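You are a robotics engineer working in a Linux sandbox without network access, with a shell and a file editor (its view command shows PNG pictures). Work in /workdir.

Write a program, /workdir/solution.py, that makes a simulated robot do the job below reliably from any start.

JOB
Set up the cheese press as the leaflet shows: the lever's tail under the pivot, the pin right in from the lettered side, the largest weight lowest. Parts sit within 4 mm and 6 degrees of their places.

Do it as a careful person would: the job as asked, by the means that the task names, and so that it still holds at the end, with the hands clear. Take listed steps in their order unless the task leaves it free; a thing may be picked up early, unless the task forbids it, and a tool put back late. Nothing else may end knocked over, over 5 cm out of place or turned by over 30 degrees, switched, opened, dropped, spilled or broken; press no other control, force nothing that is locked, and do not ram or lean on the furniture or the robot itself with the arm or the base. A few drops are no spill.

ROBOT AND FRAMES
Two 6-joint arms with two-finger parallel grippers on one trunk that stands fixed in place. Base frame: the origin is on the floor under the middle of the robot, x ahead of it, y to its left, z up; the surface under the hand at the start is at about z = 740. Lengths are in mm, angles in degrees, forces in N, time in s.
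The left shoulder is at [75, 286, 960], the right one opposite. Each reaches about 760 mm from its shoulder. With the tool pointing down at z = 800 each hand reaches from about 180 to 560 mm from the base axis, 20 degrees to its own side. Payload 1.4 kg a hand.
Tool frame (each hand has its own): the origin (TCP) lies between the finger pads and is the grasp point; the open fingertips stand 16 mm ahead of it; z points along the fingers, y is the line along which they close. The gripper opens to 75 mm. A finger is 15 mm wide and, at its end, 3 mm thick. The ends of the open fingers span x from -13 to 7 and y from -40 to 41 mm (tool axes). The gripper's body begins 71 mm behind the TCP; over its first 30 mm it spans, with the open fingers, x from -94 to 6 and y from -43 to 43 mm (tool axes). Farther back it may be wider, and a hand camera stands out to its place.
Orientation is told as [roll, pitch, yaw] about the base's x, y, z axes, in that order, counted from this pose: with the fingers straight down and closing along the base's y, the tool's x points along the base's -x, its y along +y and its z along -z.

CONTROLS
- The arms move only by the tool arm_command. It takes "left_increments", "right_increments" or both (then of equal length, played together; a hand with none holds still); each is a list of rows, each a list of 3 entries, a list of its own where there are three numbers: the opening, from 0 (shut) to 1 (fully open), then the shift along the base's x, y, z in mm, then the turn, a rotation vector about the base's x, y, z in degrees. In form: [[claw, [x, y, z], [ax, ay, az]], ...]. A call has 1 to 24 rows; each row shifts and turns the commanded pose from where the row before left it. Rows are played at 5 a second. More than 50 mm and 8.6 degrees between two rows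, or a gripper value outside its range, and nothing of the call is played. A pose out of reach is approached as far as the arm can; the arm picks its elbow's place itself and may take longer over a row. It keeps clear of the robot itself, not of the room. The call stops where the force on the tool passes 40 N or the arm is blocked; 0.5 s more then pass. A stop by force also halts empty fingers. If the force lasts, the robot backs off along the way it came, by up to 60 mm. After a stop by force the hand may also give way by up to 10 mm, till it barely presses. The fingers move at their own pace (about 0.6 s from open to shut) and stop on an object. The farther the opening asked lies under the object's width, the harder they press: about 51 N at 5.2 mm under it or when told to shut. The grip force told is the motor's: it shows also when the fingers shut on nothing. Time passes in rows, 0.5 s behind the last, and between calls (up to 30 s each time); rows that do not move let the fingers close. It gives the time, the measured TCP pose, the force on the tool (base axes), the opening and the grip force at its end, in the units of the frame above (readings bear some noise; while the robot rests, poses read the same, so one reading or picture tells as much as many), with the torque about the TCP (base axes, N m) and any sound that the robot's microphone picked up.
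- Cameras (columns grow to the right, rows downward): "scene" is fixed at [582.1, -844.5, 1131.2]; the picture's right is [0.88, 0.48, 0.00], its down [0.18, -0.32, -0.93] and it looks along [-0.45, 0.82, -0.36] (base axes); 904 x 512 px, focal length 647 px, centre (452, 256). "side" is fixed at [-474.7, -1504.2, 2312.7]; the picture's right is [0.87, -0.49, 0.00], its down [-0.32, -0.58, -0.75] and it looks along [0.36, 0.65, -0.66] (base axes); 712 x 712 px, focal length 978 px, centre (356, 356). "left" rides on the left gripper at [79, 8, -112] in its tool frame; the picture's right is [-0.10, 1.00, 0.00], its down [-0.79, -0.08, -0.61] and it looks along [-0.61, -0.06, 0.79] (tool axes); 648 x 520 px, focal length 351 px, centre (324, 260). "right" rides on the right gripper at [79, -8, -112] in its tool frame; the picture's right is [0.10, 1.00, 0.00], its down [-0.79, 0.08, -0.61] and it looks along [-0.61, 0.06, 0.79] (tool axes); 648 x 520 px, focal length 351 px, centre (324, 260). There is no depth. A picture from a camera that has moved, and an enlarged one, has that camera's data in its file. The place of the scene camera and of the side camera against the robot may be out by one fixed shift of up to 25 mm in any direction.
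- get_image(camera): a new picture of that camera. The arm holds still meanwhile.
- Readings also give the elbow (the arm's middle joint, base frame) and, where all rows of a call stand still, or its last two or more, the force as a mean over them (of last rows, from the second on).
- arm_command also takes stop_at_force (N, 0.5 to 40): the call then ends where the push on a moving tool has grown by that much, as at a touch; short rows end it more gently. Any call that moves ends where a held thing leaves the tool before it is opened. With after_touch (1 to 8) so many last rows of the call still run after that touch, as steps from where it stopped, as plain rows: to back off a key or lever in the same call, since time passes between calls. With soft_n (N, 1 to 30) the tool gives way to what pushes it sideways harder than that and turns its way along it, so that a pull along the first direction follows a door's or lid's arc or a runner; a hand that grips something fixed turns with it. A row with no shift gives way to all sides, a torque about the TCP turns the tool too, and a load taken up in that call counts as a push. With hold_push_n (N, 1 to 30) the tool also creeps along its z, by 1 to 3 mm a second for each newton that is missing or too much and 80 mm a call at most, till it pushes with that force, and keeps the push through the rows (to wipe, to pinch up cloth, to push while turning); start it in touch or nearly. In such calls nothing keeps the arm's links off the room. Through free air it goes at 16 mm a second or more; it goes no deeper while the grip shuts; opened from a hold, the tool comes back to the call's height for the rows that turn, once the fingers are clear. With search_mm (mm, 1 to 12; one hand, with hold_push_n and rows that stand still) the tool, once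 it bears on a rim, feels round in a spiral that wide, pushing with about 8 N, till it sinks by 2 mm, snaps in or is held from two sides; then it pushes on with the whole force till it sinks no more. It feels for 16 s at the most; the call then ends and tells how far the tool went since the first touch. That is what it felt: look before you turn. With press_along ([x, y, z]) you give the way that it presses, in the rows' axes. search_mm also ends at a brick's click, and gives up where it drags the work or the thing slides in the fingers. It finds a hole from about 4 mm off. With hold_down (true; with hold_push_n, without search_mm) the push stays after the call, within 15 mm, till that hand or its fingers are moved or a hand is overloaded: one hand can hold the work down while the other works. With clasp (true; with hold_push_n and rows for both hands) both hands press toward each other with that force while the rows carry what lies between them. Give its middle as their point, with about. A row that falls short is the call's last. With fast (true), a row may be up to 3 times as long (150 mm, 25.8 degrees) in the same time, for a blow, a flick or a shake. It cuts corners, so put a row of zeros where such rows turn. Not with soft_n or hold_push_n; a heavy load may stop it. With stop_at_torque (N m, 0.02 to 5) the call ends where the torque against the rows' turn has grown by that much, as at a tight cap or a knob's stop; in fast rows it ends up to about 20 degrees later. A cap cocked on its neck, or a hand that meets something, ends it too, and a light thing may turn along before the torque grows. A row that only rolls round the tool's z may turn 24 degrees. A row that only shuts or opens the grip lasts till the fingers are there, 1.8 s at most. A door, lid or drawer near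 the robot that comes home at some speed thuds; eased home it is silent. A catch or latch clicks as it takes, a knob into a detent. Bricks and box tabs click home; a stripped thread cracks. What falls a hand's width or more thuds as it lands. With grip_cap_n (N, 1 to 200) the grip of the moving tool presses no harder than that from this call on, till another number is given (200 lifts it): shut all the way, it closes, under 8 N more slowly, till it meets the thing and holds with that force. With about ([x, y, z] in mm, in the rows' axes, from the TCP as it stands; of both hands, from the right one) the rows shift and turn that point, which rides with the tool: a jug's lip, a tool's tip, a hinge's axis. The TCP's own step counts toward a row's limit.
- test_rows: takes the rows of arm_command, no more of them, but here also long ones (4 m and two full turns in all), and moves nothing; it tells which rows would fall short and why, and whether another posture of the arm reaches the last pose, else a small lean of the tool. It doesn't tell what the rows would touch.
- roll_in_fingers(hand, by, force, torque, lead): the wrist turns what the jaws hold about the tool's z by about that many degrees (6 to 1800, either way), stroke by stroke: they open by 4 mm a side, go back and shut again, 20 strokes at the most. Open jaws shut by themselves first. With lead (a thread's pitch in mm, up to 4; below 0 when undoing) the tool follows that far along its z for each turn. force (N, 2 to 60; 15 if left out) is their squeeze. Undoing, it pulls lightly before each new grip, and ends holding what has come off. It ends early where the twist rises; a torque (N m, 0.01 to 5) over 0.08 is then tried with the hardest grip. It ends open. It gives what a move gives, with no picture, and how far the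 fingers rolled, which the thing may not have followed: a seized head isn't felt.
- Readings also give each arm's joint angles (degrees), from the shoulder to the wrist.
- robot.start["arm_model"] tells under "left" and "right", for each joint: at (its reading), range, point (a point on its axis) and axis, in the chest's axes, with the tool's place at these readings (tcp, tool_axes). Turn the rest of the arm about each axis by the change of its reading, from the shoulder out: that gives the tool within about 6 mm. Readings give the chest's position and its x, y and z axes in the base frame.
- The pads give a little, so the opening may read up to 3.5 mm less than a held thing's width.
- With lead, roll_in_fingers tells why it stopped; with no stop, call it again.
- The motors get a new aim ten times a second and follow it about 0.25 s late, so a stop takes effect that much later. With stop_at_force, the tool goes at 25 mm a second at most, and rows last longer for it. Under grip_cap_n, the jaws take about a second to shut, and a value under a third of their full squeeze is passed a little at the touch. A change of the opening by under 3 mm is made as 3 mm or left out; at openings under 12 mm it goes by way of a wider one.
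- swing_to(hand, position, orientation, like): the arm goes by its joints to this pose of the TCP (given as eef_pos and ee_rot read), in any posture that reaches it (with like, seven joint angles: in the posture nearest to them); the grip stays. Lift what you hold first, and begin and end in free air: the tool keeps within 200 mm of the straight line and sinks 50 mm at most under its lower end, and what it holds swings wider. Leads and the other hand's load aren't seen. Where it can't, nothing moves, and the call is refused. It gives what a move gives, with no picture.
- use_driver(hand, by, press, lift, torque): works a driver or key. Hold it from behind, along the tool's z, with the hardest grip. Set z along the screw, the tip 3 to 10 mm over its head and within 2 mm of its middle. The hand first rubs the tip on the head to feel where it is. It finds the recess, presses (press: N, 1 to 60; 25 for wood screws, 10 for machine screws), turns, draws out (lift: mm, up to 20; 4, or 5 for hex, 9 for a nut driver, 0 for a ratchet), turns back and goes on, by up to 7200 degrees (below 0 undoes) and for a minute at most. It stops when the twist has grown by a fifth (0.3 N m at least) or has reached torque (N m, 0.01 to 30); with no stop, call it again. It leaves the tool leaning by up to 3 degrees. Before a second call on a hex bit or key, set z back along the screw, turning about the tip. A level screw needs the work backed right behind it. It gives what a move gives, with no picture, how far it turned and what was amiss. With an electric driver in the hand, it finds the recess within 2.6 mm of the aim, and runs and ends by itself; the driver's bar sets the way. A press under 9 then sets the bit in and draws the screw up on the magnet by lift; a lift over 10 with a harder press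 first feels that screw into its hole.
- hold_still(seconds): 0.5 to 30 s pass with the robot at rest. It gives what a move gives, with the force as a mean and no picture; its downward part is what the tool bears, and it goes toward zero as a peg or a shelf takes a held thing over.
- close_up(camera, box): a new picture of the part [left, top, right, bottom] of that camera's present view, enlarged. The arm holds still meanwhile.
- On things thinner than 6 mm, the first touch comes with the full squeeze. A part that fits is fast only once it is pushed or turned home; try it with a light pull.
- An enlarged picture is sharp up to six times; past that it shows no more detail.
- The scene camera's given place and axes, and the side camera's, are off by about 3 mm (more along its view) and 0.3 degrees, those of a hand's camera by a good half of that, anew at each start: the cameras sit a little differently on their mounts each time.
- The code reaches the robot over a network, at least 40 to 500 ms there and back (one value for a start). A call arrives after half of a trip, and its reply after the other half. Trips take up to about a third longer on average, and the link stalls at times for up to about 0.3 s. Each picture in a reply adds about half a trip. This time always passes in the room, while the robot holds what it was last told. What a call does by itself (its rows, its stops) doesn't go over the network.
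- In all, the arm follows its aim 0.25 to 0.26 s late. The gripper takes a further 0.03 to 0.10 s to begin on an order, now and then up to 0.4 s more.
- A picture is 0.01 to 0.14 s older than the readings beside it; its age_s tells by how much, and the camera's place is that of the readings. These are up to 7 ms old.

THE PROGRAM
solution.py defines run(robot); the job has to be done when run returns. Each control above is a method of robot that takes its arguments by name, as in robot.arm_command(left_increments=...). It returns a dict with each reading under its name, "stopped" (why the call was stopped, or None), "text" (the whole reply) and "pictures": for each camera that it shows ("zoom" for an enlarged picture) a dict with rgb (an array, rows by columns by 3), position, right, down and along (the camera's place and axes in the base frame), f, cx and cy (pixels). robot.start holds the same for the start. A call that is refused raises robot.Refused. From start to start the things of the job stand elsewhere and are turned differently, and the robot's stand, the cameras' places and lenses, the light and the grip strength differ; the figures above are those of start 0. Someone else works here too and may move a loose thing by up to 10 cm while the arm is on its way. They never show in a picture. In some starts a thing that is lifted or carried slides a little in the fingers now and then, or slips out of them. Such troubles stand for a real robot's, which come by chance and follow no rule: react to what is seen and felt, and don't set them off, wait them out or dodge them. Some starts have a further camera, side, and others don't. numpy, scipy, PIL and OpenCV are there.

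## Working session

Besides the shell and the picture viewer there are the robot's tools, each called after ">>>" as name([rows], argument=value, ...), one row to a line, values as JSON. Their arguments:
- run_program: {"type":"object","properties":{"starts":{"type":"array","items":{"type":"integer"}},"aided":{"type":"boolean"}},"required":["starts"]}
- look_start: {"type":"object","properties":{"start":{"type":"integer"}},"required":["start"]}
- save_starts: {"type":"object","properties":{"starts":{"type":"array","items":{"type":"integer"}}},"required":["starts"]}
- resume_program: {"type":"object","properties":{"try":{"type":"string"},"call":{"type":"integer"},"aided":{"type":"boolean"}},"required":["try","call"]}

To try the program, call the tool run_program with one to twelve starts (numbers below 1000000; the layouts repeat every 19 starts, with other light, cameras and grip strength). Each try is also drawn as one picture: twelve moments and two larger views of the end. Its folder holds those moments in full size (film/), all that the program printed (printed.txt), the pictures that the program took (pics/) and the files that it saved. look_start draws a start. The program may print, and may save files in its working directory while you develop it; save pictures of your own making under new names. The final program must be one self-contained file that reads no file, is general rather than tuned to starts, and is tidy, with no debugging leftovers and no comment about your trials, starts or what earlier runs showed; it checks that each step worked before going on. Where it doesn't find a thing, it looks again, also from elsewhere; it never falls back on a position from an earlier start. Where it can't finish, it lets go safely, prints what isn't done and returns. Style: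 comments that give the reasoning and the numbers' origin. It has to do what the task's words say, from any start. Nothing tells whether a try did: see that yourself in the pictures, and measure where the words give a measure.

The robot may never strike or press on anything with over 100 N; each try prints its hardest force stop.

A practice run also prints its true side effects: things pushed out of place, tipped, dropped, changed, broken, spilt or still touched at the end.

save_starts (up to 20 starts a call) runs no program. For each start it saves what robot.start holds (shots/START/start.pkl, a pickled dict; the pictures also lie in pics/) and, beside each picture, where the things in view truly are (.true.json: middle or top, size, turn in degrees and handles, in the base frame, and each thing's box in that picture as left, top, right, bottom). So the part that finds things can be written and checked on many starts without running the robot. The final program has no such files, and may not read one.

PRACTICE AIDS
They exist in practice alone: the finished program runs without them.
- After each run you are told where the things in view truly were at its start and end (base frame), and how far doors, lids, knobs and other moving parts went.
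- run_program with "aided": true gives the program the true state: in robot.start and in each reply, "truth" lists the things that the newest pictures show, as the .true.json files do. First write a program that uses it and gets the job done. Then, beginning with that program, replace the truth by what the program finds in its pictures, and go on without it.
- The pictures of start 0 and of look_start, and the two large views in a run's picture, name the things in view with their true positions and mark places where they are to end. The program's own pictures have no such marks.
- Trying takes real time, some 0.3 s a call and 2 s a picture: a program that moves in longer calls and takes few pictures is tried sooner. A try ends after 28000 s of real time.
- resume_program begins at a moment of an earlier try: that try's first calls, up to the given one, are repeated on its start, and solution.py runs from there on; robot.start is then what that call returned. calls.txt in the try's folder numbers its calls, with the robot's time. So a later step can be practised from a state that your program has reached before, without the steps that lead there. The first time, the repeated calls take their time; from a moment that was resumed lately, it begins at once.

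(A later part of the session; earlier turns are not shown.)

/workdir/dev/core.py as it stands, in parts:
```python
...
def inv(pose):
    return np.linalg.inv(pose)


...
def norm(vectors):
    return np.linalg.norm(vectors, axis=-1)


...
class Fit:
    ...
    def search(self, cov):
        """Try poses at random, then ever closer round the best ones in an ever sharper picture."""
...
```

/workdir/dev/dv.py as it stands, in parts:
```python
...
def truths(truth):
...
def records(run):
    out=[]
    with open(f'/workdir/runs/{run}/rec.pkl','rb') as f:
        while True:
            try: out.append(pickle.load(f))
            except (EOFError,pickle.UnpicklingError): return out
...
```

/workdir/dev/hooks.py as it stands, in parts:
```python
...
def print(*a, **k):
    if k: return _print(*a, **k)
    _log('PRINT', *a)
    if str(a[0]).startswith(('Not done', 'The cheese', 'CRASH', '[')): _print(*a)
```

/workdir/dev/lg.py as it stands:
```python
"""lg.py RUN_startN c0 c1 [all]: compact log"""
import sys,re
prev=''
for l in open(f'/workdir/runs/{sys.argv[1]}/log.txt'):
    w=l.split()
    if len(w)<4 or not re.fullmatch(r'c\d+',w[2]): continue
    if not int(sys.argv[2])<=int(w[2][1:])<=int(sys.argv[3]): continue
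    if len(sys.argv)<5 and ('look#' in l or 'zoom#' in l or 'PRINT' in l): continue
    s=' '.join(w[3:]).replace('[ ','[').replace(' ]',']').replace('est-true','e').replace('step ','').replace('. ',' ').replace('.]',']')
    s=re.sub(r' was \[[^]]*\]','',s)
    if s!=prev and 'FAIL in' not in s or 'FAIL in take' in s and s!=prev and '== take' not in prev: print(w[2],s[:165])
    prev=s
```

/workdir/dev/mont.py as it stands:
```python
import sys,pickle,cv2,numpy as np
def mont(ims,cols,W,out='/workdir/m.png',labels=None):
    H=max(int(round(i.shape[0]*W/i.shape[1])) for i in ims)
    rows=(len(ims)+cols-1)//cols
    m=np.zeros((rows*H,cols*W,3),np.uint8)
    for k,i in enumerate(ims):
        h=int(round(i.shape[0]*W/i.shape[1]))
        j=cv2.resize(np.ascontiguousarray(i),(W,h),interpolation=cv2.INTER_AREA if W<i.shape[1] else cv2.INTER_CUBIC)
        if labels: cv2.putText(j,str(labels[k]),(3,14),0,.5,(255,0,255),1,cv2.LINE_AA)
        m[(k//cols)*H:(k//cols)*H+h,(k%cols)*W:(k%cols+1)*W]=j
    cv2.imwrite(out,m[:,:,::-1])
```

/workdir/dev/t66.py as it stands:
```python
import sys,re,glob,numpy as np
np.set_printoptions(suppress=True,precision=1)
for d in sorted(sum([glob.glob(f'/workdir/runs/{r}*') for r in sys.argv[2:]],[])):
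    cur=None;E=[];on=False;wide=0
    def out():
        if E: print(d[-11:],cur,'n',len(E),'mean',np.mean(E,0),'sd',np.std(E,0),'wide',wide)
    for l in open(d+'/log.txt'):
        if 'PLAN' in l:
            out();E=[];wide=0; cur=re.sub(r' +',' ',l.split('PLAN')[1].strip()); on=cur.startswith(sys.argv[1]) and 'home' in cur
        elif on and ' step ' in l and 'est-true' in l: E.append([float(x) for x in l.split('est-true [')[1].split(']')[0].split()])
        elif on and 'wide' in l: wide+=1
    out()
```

```bash
cd /workdir/dev; cat > fin.py <<'EOF'
import sys,glob,re,numpy as np
for d in sorted(glob.glob(f'/workdir/runs/{sys.argv[1]}*')):
    o=[]
    for l in open(d+'/log.txt'):
        if 'FINAL' in l and 'true' in l:
            n=l.split('FINAL')[1].split()[0]; t=[float(x) for x in l.split('true [')[1].split(']')[0].split()]
            t[0]-={'large':170,'medium':170,'small':170}.get(n,0); t[1]+=17*(n=='pin')
            o.append('%s %.0f,%.0f'%(n[:3],t[0],t[1]))
    print(d.split('/')[-1],' | '.join(o))
EOF
python3 fin.py 023; python3 lg.py 023_start14 262 360 | cut -c1-150
```

```text
023_start0 pan -0,-0 | pla -0,1 | mol -1,1 | fol -1,1 | plu -1,1 | lev 0,0 | pin 1,1 | lar 0,-0 | med 0,-1 | sma 0,-0
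023_start1 pan 0,-1 | pla -1,0 | mol -2,1 | fol -2,-0 | plu -2,-0 | lev 1,0 | pin -1,-2 | lar 1,1 | med 0,-0 | sma 2,0
023_start10 pan 0,-0 | pla -1,1 | mol -1,1 | fol -2,1 | plu -2,1 | lev 0,0 | pin -1,-0 | lar -1,0 | med -0,0 | sma -0,0
023_start12 pan -0,-1 | pla -1,-0 | mol -1,1 | fol -1,1 | plu -0,1 | lev 1,0 | pin 1,-0 | lar 1,1 | med 0,1 | sma 1,1
023_start13 pan -0,0 | pla -1,0 | mol -2,1 | fol -2,2 | plu -2,1 | lev -0,1 | pin -1,1 | lar 0,0 | med 0,-1 | sma 0,-1
023_start14 pan 0,-2 | pla 0,-2 | mol -1,-1 | fol -2,-1 | plu -1,-1 | lev 1,-1 | pin 0,-3 | lar 1,-1 | med 1,0 | sma 1,-1
023_start15 pan -1,0 | pla -2,0 | mol -2,1 | fol -3,0 | plu -2,0 | lev 0,0 | pin -1,0 | lar 0,0 | med 0,0 | sma 1,0
023_start16 pan -0,0 | pla -1,0 | mol -0,0 | fol -0,0 | plu -0,1 | lev 0,1 | pin -0,0 | lar 0,-2 | med 0,-2 | sma 0,-1
023_start17 pan 0,0 | pla -1,1 | mol -1,2 | fol -1,1 | plu -1,1 | lev 1,0 | pin 1,-1 | lar 0,-1 | med 1,-1 | sma 1,-1
023_start2 pan -1,-1 | pla -1,1 | mol -2,1 | fol -3,1 | plu -2,1 | lev 1,0 | pin -2,-1 | lar 0,-0 | med 1,-1 | sma 0,-0
023_start4 pan -0,0 | pla -1,1 | mol -1,2 | fol -2,1 | plu -2,0 | lev 0,-0 | pin -1,-1 | lar -1,0 | med 0,0 | sma 0,0
023_start7 pan 1,-2 | pla 0,-1 | mol -0,0 | fol -0,0 | plu 1,0 | lev 1,0 | pin 1,-1 | lar 1,0 | med 1,-1 | sma 1,-1
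c262 f miss [0.3 -0.2 1.9 0 -0.3 0.5] ex -1.6 lead [-0.1 0.1 5.5] true [37.1 0.1 167] e [-1.9 0.3 1.2] F [6.7, -6.5, -0.3]
c263 glanced true [37.1 0.1 167] e [-0.7 0.2 1.1]
c266 f miss [-0.3 0.1 -0.4 -0.1 -0.2 0.2] ex -0.7 lead [0.1 -0 4.1] true [36 -0.8 166] e [-0.4 1 1.1] F [7.3, -6.0, -0.8]
c269 T miss [-0.5 0.5 -5.8 -0.1 -0.5 -0.2] ex 3.4 lead [0.6 0.4 -1.7] true [37 -0.7 163] e [-1.2 0.7 0.8] F [5.7, -5.9, 5.8]
c272 T miss [-1.1 0.4 -6.1 -0 -1.6 -0] ex 3.7 lead [0.7 1.4 -4.9] true [38 -0.7 162] e [-1.4 1 1.4] F [3.4, -3.7, 5.2]
c275 T miss [-1.1 0.1 -6 0.4 -2.7 0.5] ex 3.6 lead [0.8 2.3 -7.9] true [39 0.3 160] e [-2.1 0.3 2.6] F [4.6, -5.4, 6.0]
c275 retreat 4 2
c279 b miss [3.9 0.6 3.4 0.3 -1.7 -0.1] ex -0.8 lead [0.9 -3.1 -0.9] true [33 -0.7 164] e [-1.3 1.7 1.8] F [5.4, -5.5, -0.6]
c282 b miss [0.3 0.1 0.4 0.2 -0.3 0.4] ex -1.7 lead [1 -2.9 -0.5] true [35 0.3 170] e [-0.9 1.1 -0.3] F [5.3, -5.1, 0.4]
c285 f miss [-0.1 0.4 0.2 0.1 0.1 0.1] ex -1.5 lead [0.3 0.1 -0.2] true [35 0.3 170] e [-0.7 1.2 0.2] F [4.6, -4.3, 0.6]
c286 glanced true [35 0.3 170] e [-1.3 1 0.3]
c289 f miss [0.9 0.1 -1.1 -0 0.1 0] ex -0.5 lead [-0 -0.7 -1.1] true [35 0.3 168] e [-1.5 1.2 -0.3] F [0.5, 0.2, -0.7]
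c292 T miss [0.5 -0.5 -1.6 -0.1 0.3 -0.3] ex -0.8 lead [-0.5 -0.2 -1.6] true [35 1.3 160] e [-1.1 0.7 -0] F [2.1, -1.1, 1.1]
c295 T miss [0.9 -0.4 -1.3 -0 0.6 -0.9] ex -1.1 lead [-0.7 -0.9 -3] true [35 0.3 155] e [-1.2 1.2 0.1] F [0.7, 0.1, 0.8]
c298 T miss [1.2 -0.4 -0.8 0.2 -0.2 -0.7] ex -0.6 lead [-0.8 -1.8 -3.7] true [34 0.3 149] e [-0.5 0.6 0.4] F [-2.3, 1.7, -0.6]
c300 wide lever 3.0 True
c301 f miss [0.4 -0.7 -6.7 -0.2 -7.6 0.6] ex 5.1 lead [-1.6 -2.9 -9.9] true [35.1 -2.8 143] e [-3.1 2.6 0.1] F [6.6, -4.9, -1.2]
c304 f miss [0.9 0.3 -1.8 0.2 -0.5 -0.1] ex -1.3 lead [-1.3 -3.7 -11.1] true [31.1 -1 156] e [1.8 0.8 -5.7] F [2.8, -2.8, 0.3]
c305 glanced true [31.1 -1 156] e [2.4 0.1 -5.3]
c308 f miss [-3.4 0.8 -2.3 0.1 -0 -0] ex 1.8 lead [0.7 3.2 -2.2] true [31.1 -2 157] e [2.5 1.1 -5.3] F [3.2, -4.3, 2.9]
c311 f miss [-3.8 0.8 -2.2 0.4 0.9 0.1] ex 2.2 lead [1.4 6.7 -4.5] true [31.1 -2 160] e [2.9 0.9 -6.7] F [2.4, -5.7, 5.1]
c314 f miss [-4.2 0.6 -2.2 -0.3 1.5 0.2] ex 2.6 lead [2 10.7 -6.7] true [31.1 -2 162] e [3.2 1 -7.6] F [1.0, -5.4, 8.7]
c317 f miss [-4.1 0.8 -2.2 -0.2 1.3 -0] ex 2.5 lead [2.8 14.6 -8.9] true [31.1 -2 161] e [3.2 1.2 -7] F [-3.7, -4.3, 8.6]
c320 f miss [-3.9 0.8 -2.3 0.5 1 -0] ex 2.3 lead [3.5 18.2 -11.1] true [31.1 -2 160] e [3 1.1 -6.6] F [-8.8, -3.1, 8.6]
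c320 retreat 8 7
c324 f miss [0.2 -0.2 -3.1 -1 -1 -0.5] ex -0.0 lead [-0.2 -0.5 -2.6] true [31 1.2 155] e [2.4 0.4 -4.2] F [4.3, -4.3, 6.8]
c325 glanced true [31 1.2 156] e [1.3 0.8 -5.5]
c328 f miss [-2.3 -0.8 -2.9 -0.4 -0 -0.2] ex 0.7 lead [-0.6 2 -2.7] true [31 1 158] e [1.5 0.4 -5.9] F [-1.0, -4.8, 8.3]
c331 f miss [-2.7 -0.8 -2.8 -0.8 0.5 -0] ex 1.1 lead [-1.2 4.4 -5.3] true [31 1 159] e [1.8 0.3 -6.1] F [1.2, -5.0, 11.5]
c334 f miss [-2.9 -1.1 -2.7 -0.9 0.9 0.1] ex 1.3 lead [-2.1 7 -7.8] true [31 1 160] e [2 0.4 -6.4] F [-0.5, -5.4, 16.2]
c334 retreat 8 7
c338 f miss [0.5 -1.7 -2.3 -0.3 0.4 -0.2] ex -0.3 lead [-1.4 -0.7 -1.7] true [30.9 2 159] e [2.1 -0.5 -6.3] F [-3.8, 0.6, 10.5]
c339 glanced true [30.9 2 159] e [2.2 -0.5 -6.5]
c342 f miss [-2.7 -1.9 -2.2 -0.5 0.4 -0.1] ex 1.1 lead [-1.5 2.5 -2.1] true [31 1 159] e [1.9 0.7 -6.3] F [0.2, -4.8, 14.3]
c342 retreat 8 7
c345 f miss [0.7 -1.3 -3.5 -0.6 0.4 -0.1] ex 0.3 lead [-1.1 -0.3 -3] true [31 1 159] e [1.9 0.7 -6.6] F [-0.6, -3.3, 18.5]
c345 retreat 7 7
c348 f miss [0.8 -0.7 -1.4 -0.9 0.2 -0.2] ex -1.2 lead [-0.5 -0.2 -1] true [30.9 2 158] e [1.9 -0.1 -5.7] F [-0.9, -2.7, 19.7]
c348 retreat 7 7
c351 f miss [1.1 -3 -2.9 -1.3 -0.3 -0.4] ex 1.1 lead [-2.7 -0.5 -2.5] true [30.9 2 157] e [1.6 0.2 -5.8] F [-2.0, 0.3, 20.7]
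c351 retreat 8 1
c354 b miss [6.3 2.1 14.4 2 -0 0.8] ex 2.3 lead [2.3 -6 14.4] true [31.1 -2 139] e [-2.9 -0.2 0] F [-3.6, 4.1, 0.1]
c357 b miss [3.5 4 7.1 1.5 -0.6 0.6] ex 0.0 lead [6.1 -9.2 21.4] true [35.2 -5 145] e [-3.8 0.1 1.1] F [3.9, -2.2, -2.0]
c360 b miss [1.1 1.3 1.3 0.6 -0.7 0.1] ex -1.5 lead [7 -9.9 22.8] true [37.2 -3.7 151] e [-3.9 0.7 0.8] F [1.5, -0.6, -3.9]
```

```bash
cd /workdir/dev; python3 lg.py 023_start4 381 545 | cut -c1-150
```

```text
c381 == bring pin
c381 PLAN pin left cost 1.8 home pad [-11.7 -0.1 2.3] lean 37
c387 fault lever 1.06 [1.8 -0 -1.2] [0.1 0.6 0]
c390 f miss [1.5 0.3 0.4 -0.1 0.2 0.7] ex -1.5 lead [-0.2 -1.5 0.9] true [-0 -70.6 149] e [-0.2 -1.1 1] F [-2.4, 1.4, 0.7]
c393 f miss [-1.1 2.6 -1.2 -0 0.8 0.7] ex 0.4 lead [2.8 1 0.3] true [2.4 -62.4 149] e [-0.2 -1.7 1.4] F [-2.8, 2.0, 0.4]
c396 f miss [-1.8 -0.9 -1 -0.2 0.7 0.2] ex -1.1 lead [1.7 1.6 -0.8] true [-0.5 -61.7 150] e [-0.3 -1.9 1.2] F [-5.4, 3.0, -0.3]
c397 glanced true [-0.5 -61.7 150] e [-0.4 -0.6 0.2]
c400 f miss [0.1 -0.3 0.7 -0.1 -0.3 0.3] ex -0.4 lead [-0.2 -0.1 0.5] true [-0.5 -61.7 149] e [-0.1 -0.2 0.9] F [1.8, -0.2, 1.9]
c403 T miss [1.9 -0.4 0.2 -0.3 -0.6 0.1] ex -0.5 lead [-0.2 -1.9 0.3] true [-0 -53.6 150] e [0.2 -1.5 0.7] F [-2.3, 1.6, -0.5]
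c406 T miss [0.4 -0 0.9 -0.2 -0.7 -0.1] ex -1.8 lead [-0.3 -2.3 1.2] true [0.4 -44.6 150] e [0.3 -2.2 0.1] F [-5.6, 3.8, -1.2]
c409 T miss [-0.3 -0.4 -0 -0.4 -0.7 0.1] ex -1.7 lead [-0.6 -2 0.8] true [-0.3 -35.6 151] e [0.9 -2.5 0.2] F [-6.0, 3.5, -0.8]
c412 T miss [0.1 -0.8 0.4 -0.5 -1 -0.2] ex -1.4 lead [-1.4 -2 1] true [-0.8 -28.6 151] e [0.9 -2.4 0] F [-6.4, 4.6, -1.2]
c415 T miss [2.6 -0.3 1.1 0.1 -0.4 -0.3] ex 0.2 lead [-2 -4.5 1.9] true [-0.1 -23.5 149] e [0.1 -2.5 0.7] F [-5.8, 3.9, -0.1]
c418 T miss [0 -0.5 0.6 0.4 -0.5 -0.3] ex -1.8 lead [-2.5 -4.5 2.1] true [-0.3 -20.5 150] e [0.1 -2.7 0.2] F [-4.9, 4.2, -0.6]
c421 T miss [0.7 -0.6 0.8 0.5 -0.9 -0.3] ex -1.4 lead [-3.2 -5.2 2.5] true [-0.8 -13.6 150] e [0.2 -3.1 0.4] F [-5.6, 5.3, 0.3]
c424 T miss [2.5 0.3 0.9 0.4 -0.2 0.5] ex -0.1 lead [-3.2 -7.4 3.4] true [0.1 -12.5 149] e [-0.6 -3.3 0.9] F [2.0, 1.9, 2.5]
c427 T miss [2.8 0.5 0.7 0.5 0 0.2] ex 0.2 lead [-3.1 -9.3 3.8] true [0.1 -11.5 149] e [-0.1 -3.2 0.8] F [4.2, 2.0, 3.6]
c430 T miss [3.6 0.7 0.7 0.2 0.1 0.4] ex 1.0 lead [-2.8 -11.8 4.4] true [0.2 -10.5 149] e [0.3 -3.7 0.7] F [4.3, 2.3, 4.3]
c432 grip 32.8 -> 32.4
c432 LEFT pin true [0.1 -11.5 150] e [-0 -4.4 -0.2]
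c435 glanced true [0.1 -11.5 150] e [0.6 -3.5 0]
c435 wide pin 0.0 False
c435 fault pin 1.32 [-3 0.1 0.8] [14.5 -1.5 -0.3]
c435 == take pin
c435 PLAN pin left cost 2.6 home pad [-17 0 3.8] lean 37
c442 grip 0 -> 19.2
c442 == push pin 8
c444 retreat 8 7
c447 b miss [-4 0.1 -0.1 0.5 1.2 0.2] ex -1.2 lead [0.2 4 -0] true [0.5 -17.5 149] e [0.6 -3.9 0.6] F [5.6, -4.5, -0.3]
c450 b miss [1.5 0.3 0.3 0.2 0.4 -0.2] ex -0.9 lead [0.4 2.5 0.4] true [1 -22.5 149] e [1.1 -4.8 0.6] F [5.2, -2.8, -0.3]
c453 T miss [1.6 -0.3 0.4 0.3 0.5 -0.2] ex -0.8 lead [-0.4 -1.6 0.6] true [1.1 -23.5 149] e [0.9 -4.2 0.6] F [3.3, -2.1, 0.0]
c456 T miss [3.2 -0.2 0.1 -0.1 -0.5 0.3] ex 0.8 lead [-0.5 -4.8 0.6] true [0.7 -17.5 150] e [1 -3.9 0.8] F [-5.3, 4.3, -2.1]
c459 T miss [0.4 -0.2 0.1 -0.2 -0.5 0.4] ex -1.8 lead [-0.7 -4.9 0.7] true [1.5 -15.4 151] e [-0.2 -3.1 -0.2] F [-5.9, 4.2, -1.8]
c462 T miss [2.9 -0.5 0.7 0.2 -0.9 0.2] ex 0.3 lead [-1.4 -7.8 1.2] true [0.4 -10.5 150] e [0.3 -2.9 0.6] F [-5.9, 6.4, -1.1]
c465 T miss [4.2 0 0.8 0.2 -0.5 0.1] ex 1.6 lead [-1.5 -11.1 1.8] true [0.6 -10.5 149] e [0.4 -3.2 1.2] F [-3.2, 4.0, -0.1]
c468 T miss [4.3 0.1 0.7 0.4 -0.5 0.1] ex 1.7 lead [-1.5 -14.1 2.2] true [0.5 -9.5 149] e [0.8 -4.2 1.3] F [-6.1, 8.0, 1.4]
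c471 T miss [4.2 -0.2 0.9 0.5 -0.6 -0.2] ex 1.6 lead [-1.9 -16.9 2.8] true [0.8 -10.5 149] e [0.5 -3 1.1] F [-5.9, 9.6, 2.8]
c473 grip 32.8 -> 32.4
c473 LEFT pin true [0.5 -12.5 150] e [0.5 -3.7 0.3]
c476 glanced true [0.5 -12.5 150] e [0.7 -3.2 0.4]
c476 wide pin 0.0 False
c476 fault pin 1.76 [-4.1 0.2 1.2] [14.9 -1.5 0.1]
c476 == take pin
c476 PLAN pin left cost 3.1 home pad [-15 0 3.5] lean 30
c486 grip 0 -> 19.2
c486 == push pin 8
c488 retreat 9 8
c491 b miss [-1.1 -0.3 0.4 0.8 0.5 -0.4] ex -1.5 lead [-0.2 1.1 0.5] true [1.7 -15.4 149] e [0.1 -1.6 0.7] F [5.6, -4.6, -0.3]
c494 T miss [-0.3 -0.7 0.4 1 0.4 -0.3] ex -1.4 lead [-0.5 -0.3 0.6] true [1.7 -15.4 150] e [0.2 -2 -0.2] F [4.4, -3.5, -1.3]
c497 T miss [3.9 -0.6 0.4 -0.1 -0.7 -0] ex 1.3 lead [-0.9 -4.3 0.8] true [1.7 -12.4 150] e [0.1 -1.8 0.6] F [-1.4, 2.1, -2.5]
c500 T miss [2.3 -0.8 0.7 -0.5 -1.1 -0.1] ex -0.3 lead [-1.6 -5.6 1.2] true [1.7 -11.4 151] e [0.1 -1.2 -0.3] F [-5.7, 4.9, -3.3]
c501 grip 32.8 -> 32.4
c501 LEFT pin true [1.5 -12.4 150] e [0.1 -0.1 0.3]
c504 glanced true [1.5 -12.4 150] e [0.5 -1.3 0.1]
c504 fault pin 0.88 [-2 0.2 0.7] [15.1 -1.3 0.1]
c504 HOME pin true [1.5 -12.4 150] e [0.5 -1.3 0.1] turn [13 11.5 93.7]
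c504 fault pin 0.88 [-2 0.2 0.7] [15.1 -1.3 0.1]
c504 fault lever 5.51 [1.1 9.9 -1.3] [0.6 0.6 3.8]
c504 == take lever
c504 PLAN lever right cost 1.6 home pad [85 0 18.2] lean 12
c517 grip 0 -> 15.2
c517 == push lever 12
c519 retreat 14 13
c522 b miss [1.3 -2.3 -0.2 -0.1 0.1 -0.7] ex 1.1 lead [-1.1 1.9 -0.2] true [-1.1 0 142] e [1.9 0.5 -0.8] F [-5.8, -4.4, -4.2]
c525 f miss [0.9 -0.7 -0.6 -0.1 0.2 0] ex 0.1 lead [-0.7 0.3 -0.5] true [0.1 -1.1 143] e [1.1 0.8 -1.5] F [-4.6, -5.0, -3.0]
c528 f miss [0.1 -0.3 0.1 -0.3 0.2 0.1] ex -0.7 lead [-0.5 0.4 -0.4] true [0.1 -1.1 142] e [1.9 0.6 -1.2] F [-1.7, -2.0, -2.5]
c531 T miss [-0.1 -0.5 -0.6 -0.6 0.1 0.1] ex -0.8 lead [-0.1 0.7 -0.6] true [1 0 137] e [-0.2 0.8 1.1] F [2.8, 2.9, 3.9]
c532 grip 28 -> 28.4
c532 LEFT lever true [0 -0.1 137] e [0.8 0.8 1.1]
c535 glanced true [0 -0.1 137] e [0.5 1 1.3]
c535 HOME lever true [0 -0.1 137] e [0.5 1 1.3] turn [0.5 0.6 -0.2]
c535 == take large weight
c535 PLAN large weight right cost 0.5 home pad [0 0 11.5] lean 22
c543 grip 0 -> 57.6
c545 == bring large weight
c545 PLAN large weight right cost 0.0 home pad [-0.6 0.1 10.5] lean 22
```

View /workdir/runs/023_start4/film.png

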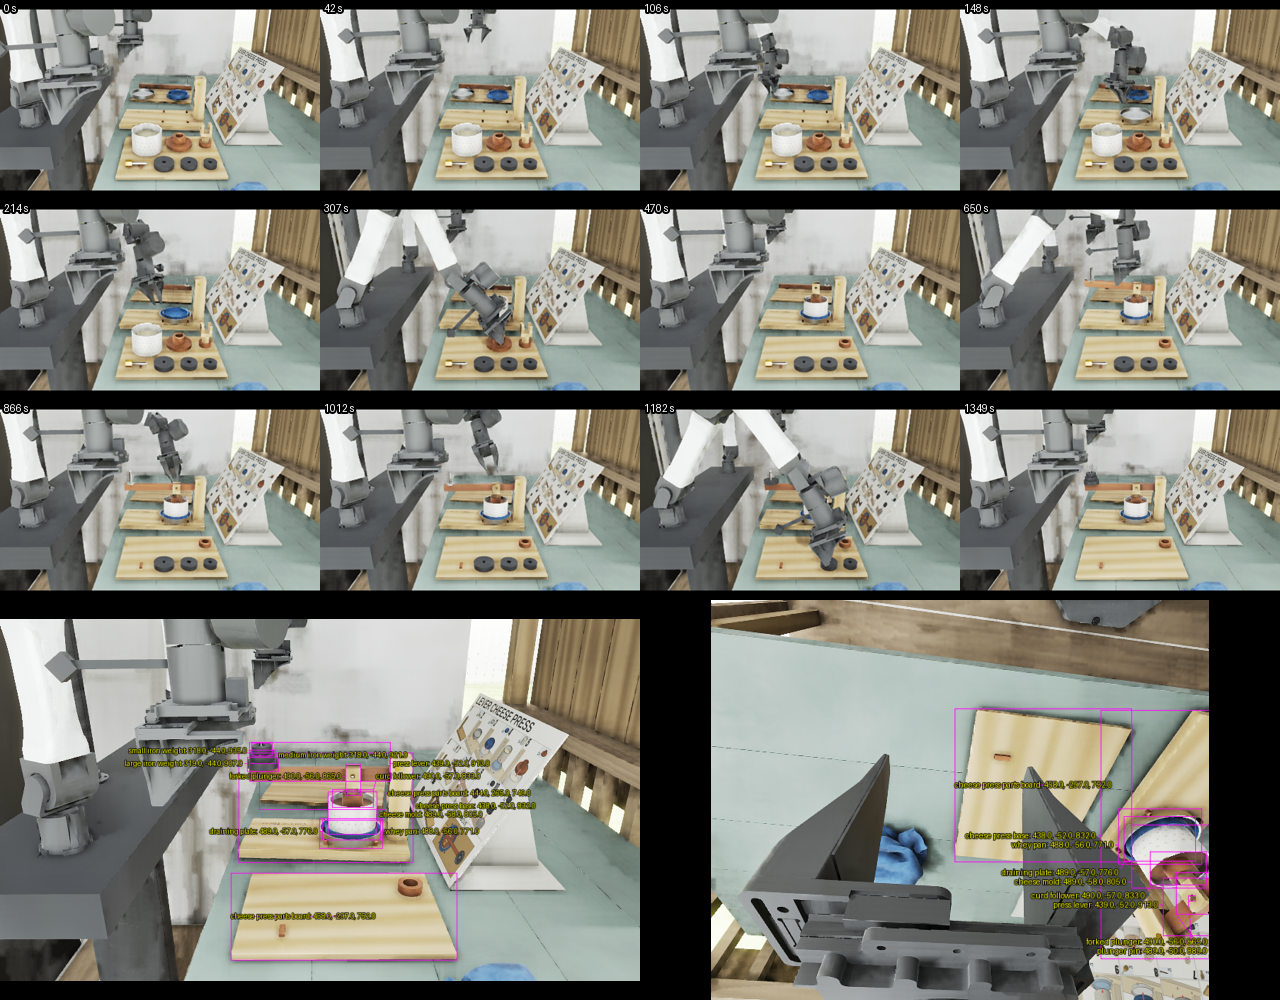

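```bash
cd /workdir/dev; cat > t70.py <<'EOF'
"""drift of the stack by phase"""
from dv import *
import re,glob
np.set_printoptions(suppress=True,precision=1,linewidth=200)
for d in sorted(glob.glob(f'/workdir/runs/{sys.argv[1]}*')):
    run=d.split('/')[-1]; T={r[1]:r[4] for r in records(run) if r[0]=='pic'}; n=0; out=[]; on=False
    for l in open(d+'/log.txt'):
        m=re.search(r'(look|zoom)#(\d+)',l)
        if m: n=int(m.group(2))
        if 'HOME' in l:
            name=l.split('HOME')[1].split()[0]; on=on or name=='plunger'
            if on:
                t=T[n]; p=[(inv(t['base'])@t[k])[:2,3] for k in ('mold','follower','plunger')]
                out.append(name[:3]+' %.0f,%.0f'%tuple(np.mean(p[1:],0)+1e-3) if 0 else name[:3]+' %.1f,%.1f'%tuple(np.mean(p,0)))
    print(run[4:],' | '.join(out),flush=True)
EOF
OMP_NUM_THREADS=1 python3 t70.py 023; OMP_NUM_THREADS=1 python3 t66.py pin 023 | cut -c1-170; grep -n "PLAN lever" ../runs/023_start14/log.txt; grep -E "c(317|320|325|339|348) " ../runs/023_start14/log.txt | grep "#"
```

```text
start0 plu -0.4,0.6 | lev -0.4,0.6 | pin -0.3,1.6 | lar -0.4,0.6 | med -0.7,0.7 | sma -1.0,0.7
start1 plu 0.1,1.9 | lev 0.3,0.6 | pin -0.1,1.2 | lev -1.3,0.3 | lar -1.3,0.3 | med -1.3,0.3 | sma -1.7,0.3
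start10 plu 0.5,1.3 | lev -0.4,0.4 | pin -0.3,0.7 | lar -1.0,0.9 | med -1.3,0.6 | sma -1.3,0.9
start12 plu -0.7,1.3 | lev -0.7,-0.0 | plu -0.7,-0.0 | pin -0.7,0.7 | lar -0.4,0.6 | med -0.7,0.7 | sma -0.7,0.7
start13 plu -1.1,1.9 | lev -1.4,1.9 | pin -2.1,1.8 | lar -1.4,1.9 | med -2.1,1.5 | sma -2.1,1.5
start14 plu 0.7,-0.4 | lev -0.3,-0.8 | pin -0.1,0.9 | lev -0.7,-0.4 | lar -1.0,-0.8 | med -1.0,-0.8 | sma -1.3,-0.8
start15 plu -0.7,1.0 | lev -2.3,0.3 | pin -2.0,1.0 | lar -2.3,1.0 | med -2.3,0.3 | sma -2.3,0.3
start16 plu 0.9,-0.2 | lev 0.2,0.4 | pin 0.2,0.7 | lar -0.1,0.7 | med -0.1,0.7 | sma -0.1,0.7
start17 plu 0.2,0.8 | lev 0.6,0.8 | pin 0.2,0.8 | lar -0.1,0.9 | med -0.4,1.0 | sma -0.7,1.0
start2 plu 0.3,1.1 | lev -2.7,0.8 | plu -2.3,1.5 | lev -2.3,0.8 | pin -1.9,2.5 | lev -1.4,0.1 | lar -1.4,0.1 | med -1.7,0.1 | sma -2.3,0.8
start4 plu -0.5,0.5 | lev -1.8,-0.3 | pin -0.4,4.5 | lev -1.2,1.8 | lar -1.6,1.7 | med -1.9,1.4 | sma -1.9,1.4
start7 plu 0.7,-1.2 | lev 0.7,0.1 | pin 0.6,0.8 | lev 0.6,0.8 | lar 0.7,0.5 | med 0.3,0.1 | sma 0.3,0.1
/023_start0 pin right cost 1.7 home pad [-12. 0. 2.9] lean 29 n 9 mean [ 0.4 -0.2  0.8] sd [0.4 0.5 0.3] wide 0
/023_start1 pin right cost 2.1 home pad [-14.2 0.1 2.8] lean 23 n 9 mean [0.4 0.6 0.5] sd [0.3 0.4 0.3] wide 0
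023_start10 pin right cost 0.6 home pad [-15. 0.1 2.3] lean 23 n 9 mean [-0.3 -0.1  0.9] sd [0.3 0.4 0.4] wide 0
023_start12 pin right cost 1.0 home pad [-12.6 0.1 3.1] lean 38 n 11 mean [0.4 0.1 1.2] sd [0.5 0.5 0.3] wide 0
023_start13 pin right cost 2.1 home pad [-14.6 0.1 2.7] lean 22 n 10 mean [ 1.3 -0.7  0.6] sd [0.2 0.2 0.4] wide 0
023_start14 pin right cost 0.5 home pad [-13. 0.2 3.1] lean 30 n 11 mean [-0.4  1.3  0.9] sd [0.3 0.4 0.3] wide 0
023_start15 pin right cost 1.3 home pad [-12.3 0.1 2.3] lean 30 n 10 mean [-0.   0.5  0.7] sd [0.5 0.2 0.2] wide 0
023_start16 pin right cost 0.1 home pad [-16.9 0.1 2. ] lean 22 n 9 mean [0.3 0.4 0.5] sd [0.4 0.4 0.3] wide 0
023_start17 pin right cost 0.7 home pad [-14.9 0. 2.3] lean 22 n 9 mean [0.3 0.1 0.5] sd [0.4 0.4 0.4] wide 0
/023_start2 pin right cost 0.1 home pad [-14.4 0. 2.8] lean 30 n 11 mean [0.4 0.6 0.7] sd [0.4 0.5 0.5] wide 0
/023_start4 pin left cost 1.8 home pad [-11.7 -0.1 2.3] lean 37 n 14 mean [ 0.1 -2.3  0.7] sd [0.4 0.9 0.4] wide 1
/023_start4 pin left cost 2.6 home pad [-17. 0. 3.8] lean 37 n 9 mean [ 0.6 -3.7  0.7] sd [0.4 0.6 0.4] wide 1
/023_start4 pin left cost 3.1 home pad [-15. 0. 3.5] lean 30 n 4 mean [ 0.1 -1.7  0.2] sd [0.  0.3 0.5] wide 0
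/023_start7 pin right cost 0.4 home pad [-13.4 0.1 3. ] lean 30 n 9 mean [-0.5  0.9  1.1] sd [0.2 0.2 0.3] wide 0
213:1077 497.7 c233 PLAN lever left cost 2.9 home pad [40.   0.  19.5] lean 30
221:1115 530.6 c247 PLAN lever left cost 0.8 home pad [38.5 -0.1 17.9] lean 30
358:1794 721.6 c374 PLAN lever left cost 8.1 down [ 332.7 -102.7  762. ] pad [39.6 -0.1 24.2] lean 43
374:1876 751.5 c388 PLAN lever right cost 0.3 home pad [55.   0.  16.8] lean -0
382:1930 797.4 c405 PLAN lever right cost 0.2 home pad [55.2 -0.1 17.1] lean -0
531:2458 1043.7 c551 PLAN lever right cost 0.3 home pad [70.   0.  16.8] lean -0
565:2574 1095.8 c583 PLAN lever right cost 0.3 home pad [70.   0.  16.8] lean -0
593:2656 1133.8 c608 PLAN lever right cost 1.4 home pad [85.   0.  16.8] lean -0
1495 637.4 c317 zoom#161 l plung:0.78 lever:0.62 rightB:0.86 leafl:0.84 holde:0.82 small:0.73 base:0.94 mediu:0.73
1510 641.5 c320 zoom#163 l plung:0.79 lever:0.61 rightB:0.85 leafl:0.83 holde:0.81 small:0.75 mediu:0.73 base:0.93
1540 647.0 c325 zoom#166 s base:0.62 pan:0.79 leftB:0.73 lever:0.67 mold:0.80 plate:0.76 plung:0.52 leafl:0.83 follo:0.64
1600 665.7 c339 zoom#175 s base:0.67 leftB:0.70 lever:0.71 pan:0.81 mold:0.77 plate:0.78 plung:0.61 leafl:0.83 follo:0.63
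1647 678.6 c348 zoom#181 l lever:0.59 plung:0.70 rightB:0.85 leafl:0.85 holde:0.82 small:0.75 base:0.92 mediu:0.71
```

```bash
cd /workdir/dev; cat raw.py; cat t54.py; cat mont.py
```

```text
"""raw.py cols W RUN:n ... raw pictures"""
from dv import *
ims=[];L=[];RR={}
for a in sys.argv[3:]:
    run,n=a.split(':'); n=int(n)
    if run not in RR: RR={run:records(run)}
    r=next(r for r in RR[run] if r[0]=='pic' and r[1]==n); ims.append(cv2.imdecode(r[3]['rgb'],-1)); L.append(a[-12:])
mont(ims,int(sys.argv[1]),int(sys.argv[2]),labels=L)
"""t54.py RUN names n... : whole picture raw + overlay"""
from dv import *
R=records(sys.argv[1]); ims=[]; L=[]; names=None if sys.argv[2]=='all' else sys.argv[2].replace('_',' ').split(',')
for n in map(int,sys.argv[3:]):
    w,v,T=at_look(R,n); w.study(v); ims+=[overlay(w,v,v.rgb,1.4 if len(sys.argv)<8 else 1,names)]; L+=[n]
mont(ims,2 if len(ims)<5 else 3,900 if len(ims)<5 else 648,labels=L)
import sys,pickle,cv2,numpy as np
def mont(ims,cols,W,out='/workdir/m.png',labels=None):
    H=max(int(round(i.shape[0]*W/i.shape[1])) for i in ims)
    rows=(len(ims)+cols-1)//cols
    m=np.zeros((rows*H,cols*W,3),np.uint8)
    for k,i in enumerate(ims):
        h=int(round(i.shape[0]*W/i.shape[1]))
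        j=cv2.resize(np.ascontiguousarray(i),(W,h),interpolation=cv2.INTER_AREA if W<i.shape[1] else cv2.INTER_CUBIC)
        if labels: cv2.putText(j,str(labels[k]),(3,14),0,.5,(255,0,255),1,cv2.LINE_AA)
        m[(k//cols)*H:(k//cols)*H+h,(k%cols)*W:(k%cols+1)*W]=j
    cv2.imwrite(out,m[:,:,::-1])
```

```bash
cd /workdir/dev; OMP_NUM_THREADS=1 python3 raw.py 2 800 023_start14:162 023_start14:166 023_start14:175 023_start14:180
```

```text
(no output)
```

View /workdir/m.png

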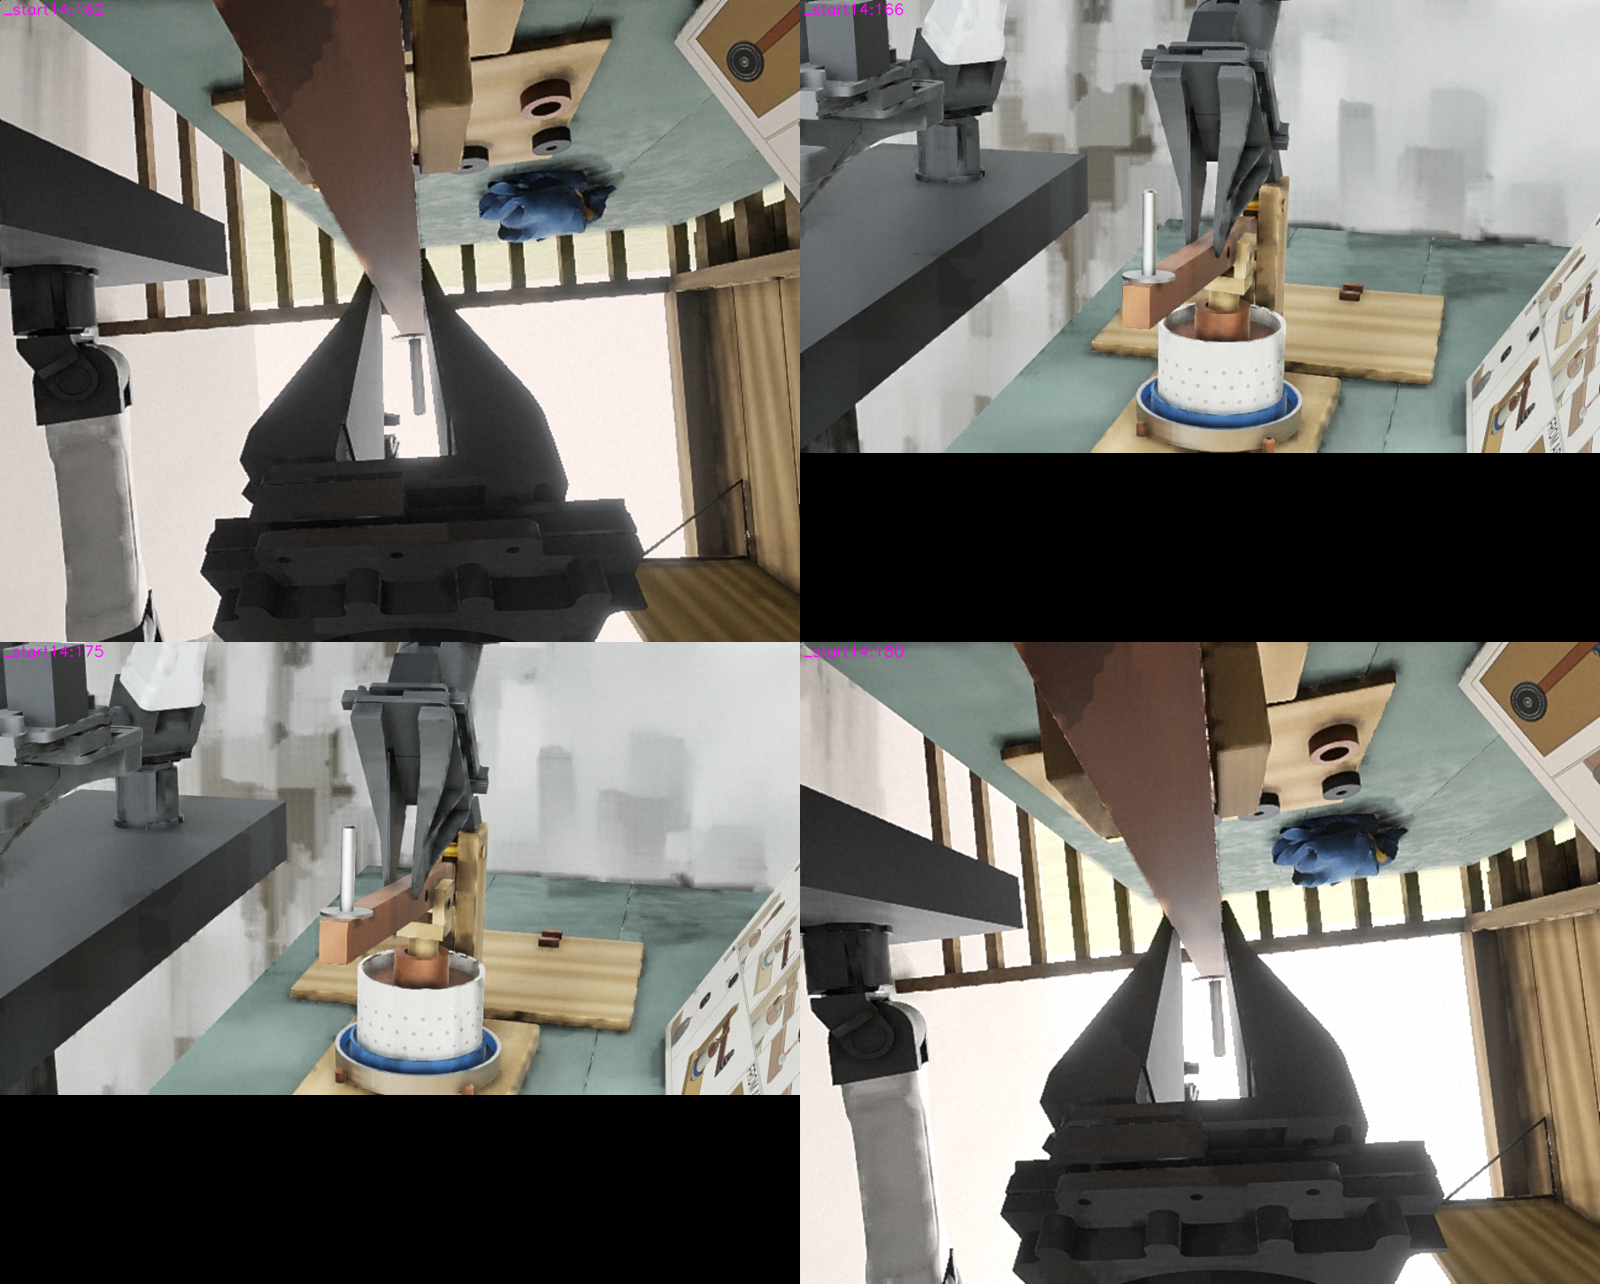

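```bash
cd /workdir/dev; grep -h "STOP" ../runs/02[0-3]*/log.txt | cut -c1-260; grep -c "wide .* True" ../runs/023*/log.txt; grep -h "wide .* True" ../runs/023*/log.txt | awk '{print $5,$6,$7}' | sort | uniq -c; grep -E "find base|locate|PRINT" ../runs/023_start10/log.txt | cut -c1-200; cat > t71.py <<'EOF'
from dv import *
import glob
np.set_printoptions(suppress=True,precision=0,linewidth=200)
for d in sorted(glob.glob(f'/workdir/runs/{sys.argv[1]}*')):
    run=d.split('/')[-1]; prev={}; t=0; out=[]; last=None
    for r in records(run):
        if r[0]=='call': t=r[3].get('t',t); last=r[3]
        if r[0]=='start': prev=truths(r[1]['truth'])
        if r[0]=='pic':
            for n,p in r[4].items():
                if n in prev and n!='leaflet' and norm(p[:2,3]-prev[n][:2,3])>12 and abs(p[2,3]-prev[n][2,3])<12 and p[2,3]<765 and prev[n][2,3]<765: out.append('t%.0f #%d %s %s'%(t,r[1],n,p[:2,3]-prev[n][:2,3]))
            prev=dict(prev,**r[4])
    print(run,out,flush=True)
EOF
OMP_NUM_THREADS=1 python3 t71.py 02[23]
```

```text
 888 234.9 c93 STOP stopped in row 9 (right hand): the held thing left the tool; the commanded pose is now the measured one [('left_eef_pos', [259.7, 432.3, 1000.1]), ('left_wrist_force', [0.1, -0.6, 0.8]), ('right_eef_pos', [359.5, -86.3, 824.9]), ('right_wri
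2065 839.9 c374 STOP stopped in row 10 (left hand): the held thing left the tool; the commanded pose is now the measured one [('left_eef_pos', [365.2, 213.2, 806.7]), ('left_wrist_force', [-0.6, -0.4, -3.1]), ('right_eef_pos', [261.7, -433.7, 1003.7]), ('right
3466 1267.0 c610 STOP stopped in row 6 (right hand): the force on the tool passed its limit at 60 N (the readings are from after the stop); the commanded pose is now the measured one [('left_eef_pos', [257.7, 426.4, 1001.8]), ('left_wrist_force', [-0.6, 0.4, 0
3725 1355.7 c647 STOP stopped in row 14 (right hand): the force on the tool changed by as much as was asked; the commanded pose now lies on the row's line, as far along as the tool got [('left_eef_pos', [257.7, 426.4, 1001.8]), ('left_wrist_force', [0.2, 0.3, 
 759 182.0 c74 STOP stopped in row 10 (left hand): the held thing left the tool; the commanded pose is now the measured one [('left_eef_pos', [526.0, 231.9, 807.1]), ('left_wrist_force', [1.1, 0.2, -2.0]), ('right_eef_pos', [260.6, -430.4, 1000.7]), ('right_wr
2471 982.2 c538 STOP stopped in row 13 (right hand): the held thing left the tool; the commanded pose is now the measured one [('left_eef_pos', [266.9, 426.4, 1003.1]), ('left_wrist_force', [-0.1, -0.3, 0.1]), ('right_eef_pos', [499.3, -269.7, 812.4]), ('right
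 485 193.4 c71 STOP stopped in row 15 (left hand): the held thing left the tool; the commanded pose is now the measured one [('left_eef_pos', [532.8, 237.0, 816.8]), ('left_wrist_force', [1.1, 0.0, 0.3]), ('right_eef_pos', [263.5, -442.9, 1001.2]), ('right_wri
2829 1220.1 c663 STOP stopped in row 9 (right hand): the held thing left the tool; the commanded pose is now the measured one [('left_eef_pos', [260.3, 429.1, 1001.6]), ('left_wrist_force', [0.5, 0.5, 0.1]), ('right_eef_pos', [388.0, -431.4, 801.1]), ('right_w
 543 259.5 c114 STOP stopped in row 16 (right hand): the held thing left the tool; the commanded pose is now the measured one [('left_eef_pos', [260.8, 438.4, 1001.5]), ('left_wrist_force', [-0.7, -0.1, -0.1]), ('right_eef_pos', [378.9, -339.8, 861.4]), ('righ
../runs/023_start0/log.txt:0
../runs/023_start1/log.txt:1
../runs/023_start10/log.txt:2
../runs/023_start12/log.txt:1
../runs/023_start13/log.txt:0
../runs/023_start14/log.txt:2
../runs/023_start15/log.txt:1
../runs/023_start16/log.txt:0
../runs/023_start17/log.txt:0
../runs/023_start2/log.txt:0
../runs/023_start4/log.txt:0
../runs/023_start7/log.txt:0
      3 follower 3.0 True
      1 lever 3.0 True
      1 medium weight 3.0
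      2 small weight 3.0
 128  48.6 c24 find base True (array([369. ,  34.3, 739.8]), 'tilt 0') [367.8  36.3 739.5]
2015 774.1 c482 PRINT small weight: the small weight is not where it was
2018 778.3 c483 == locate small weight
2192 851.3 c532 PRINT The cheese press is set up.
022_start0 []
022_start10 []
022_start11 []
022_start12 []
022_start2 []
022_start3 ['t266 #60 follower [-55. -24.]']
022_start5 []
022_start8 []
023_start0 []
023_start1 []
023_start10 ['t7 #1 base [-19. -56.]']
023_start12 []
023_start13 []
023_start14 ['t197 #28 plate [-20.  -6.]']
023_start15 ['t263 #48 mold [-13.   5.]']
023_start16 []
023_start17 []
023_start2 []
023_start4 []
023_start7 []
```

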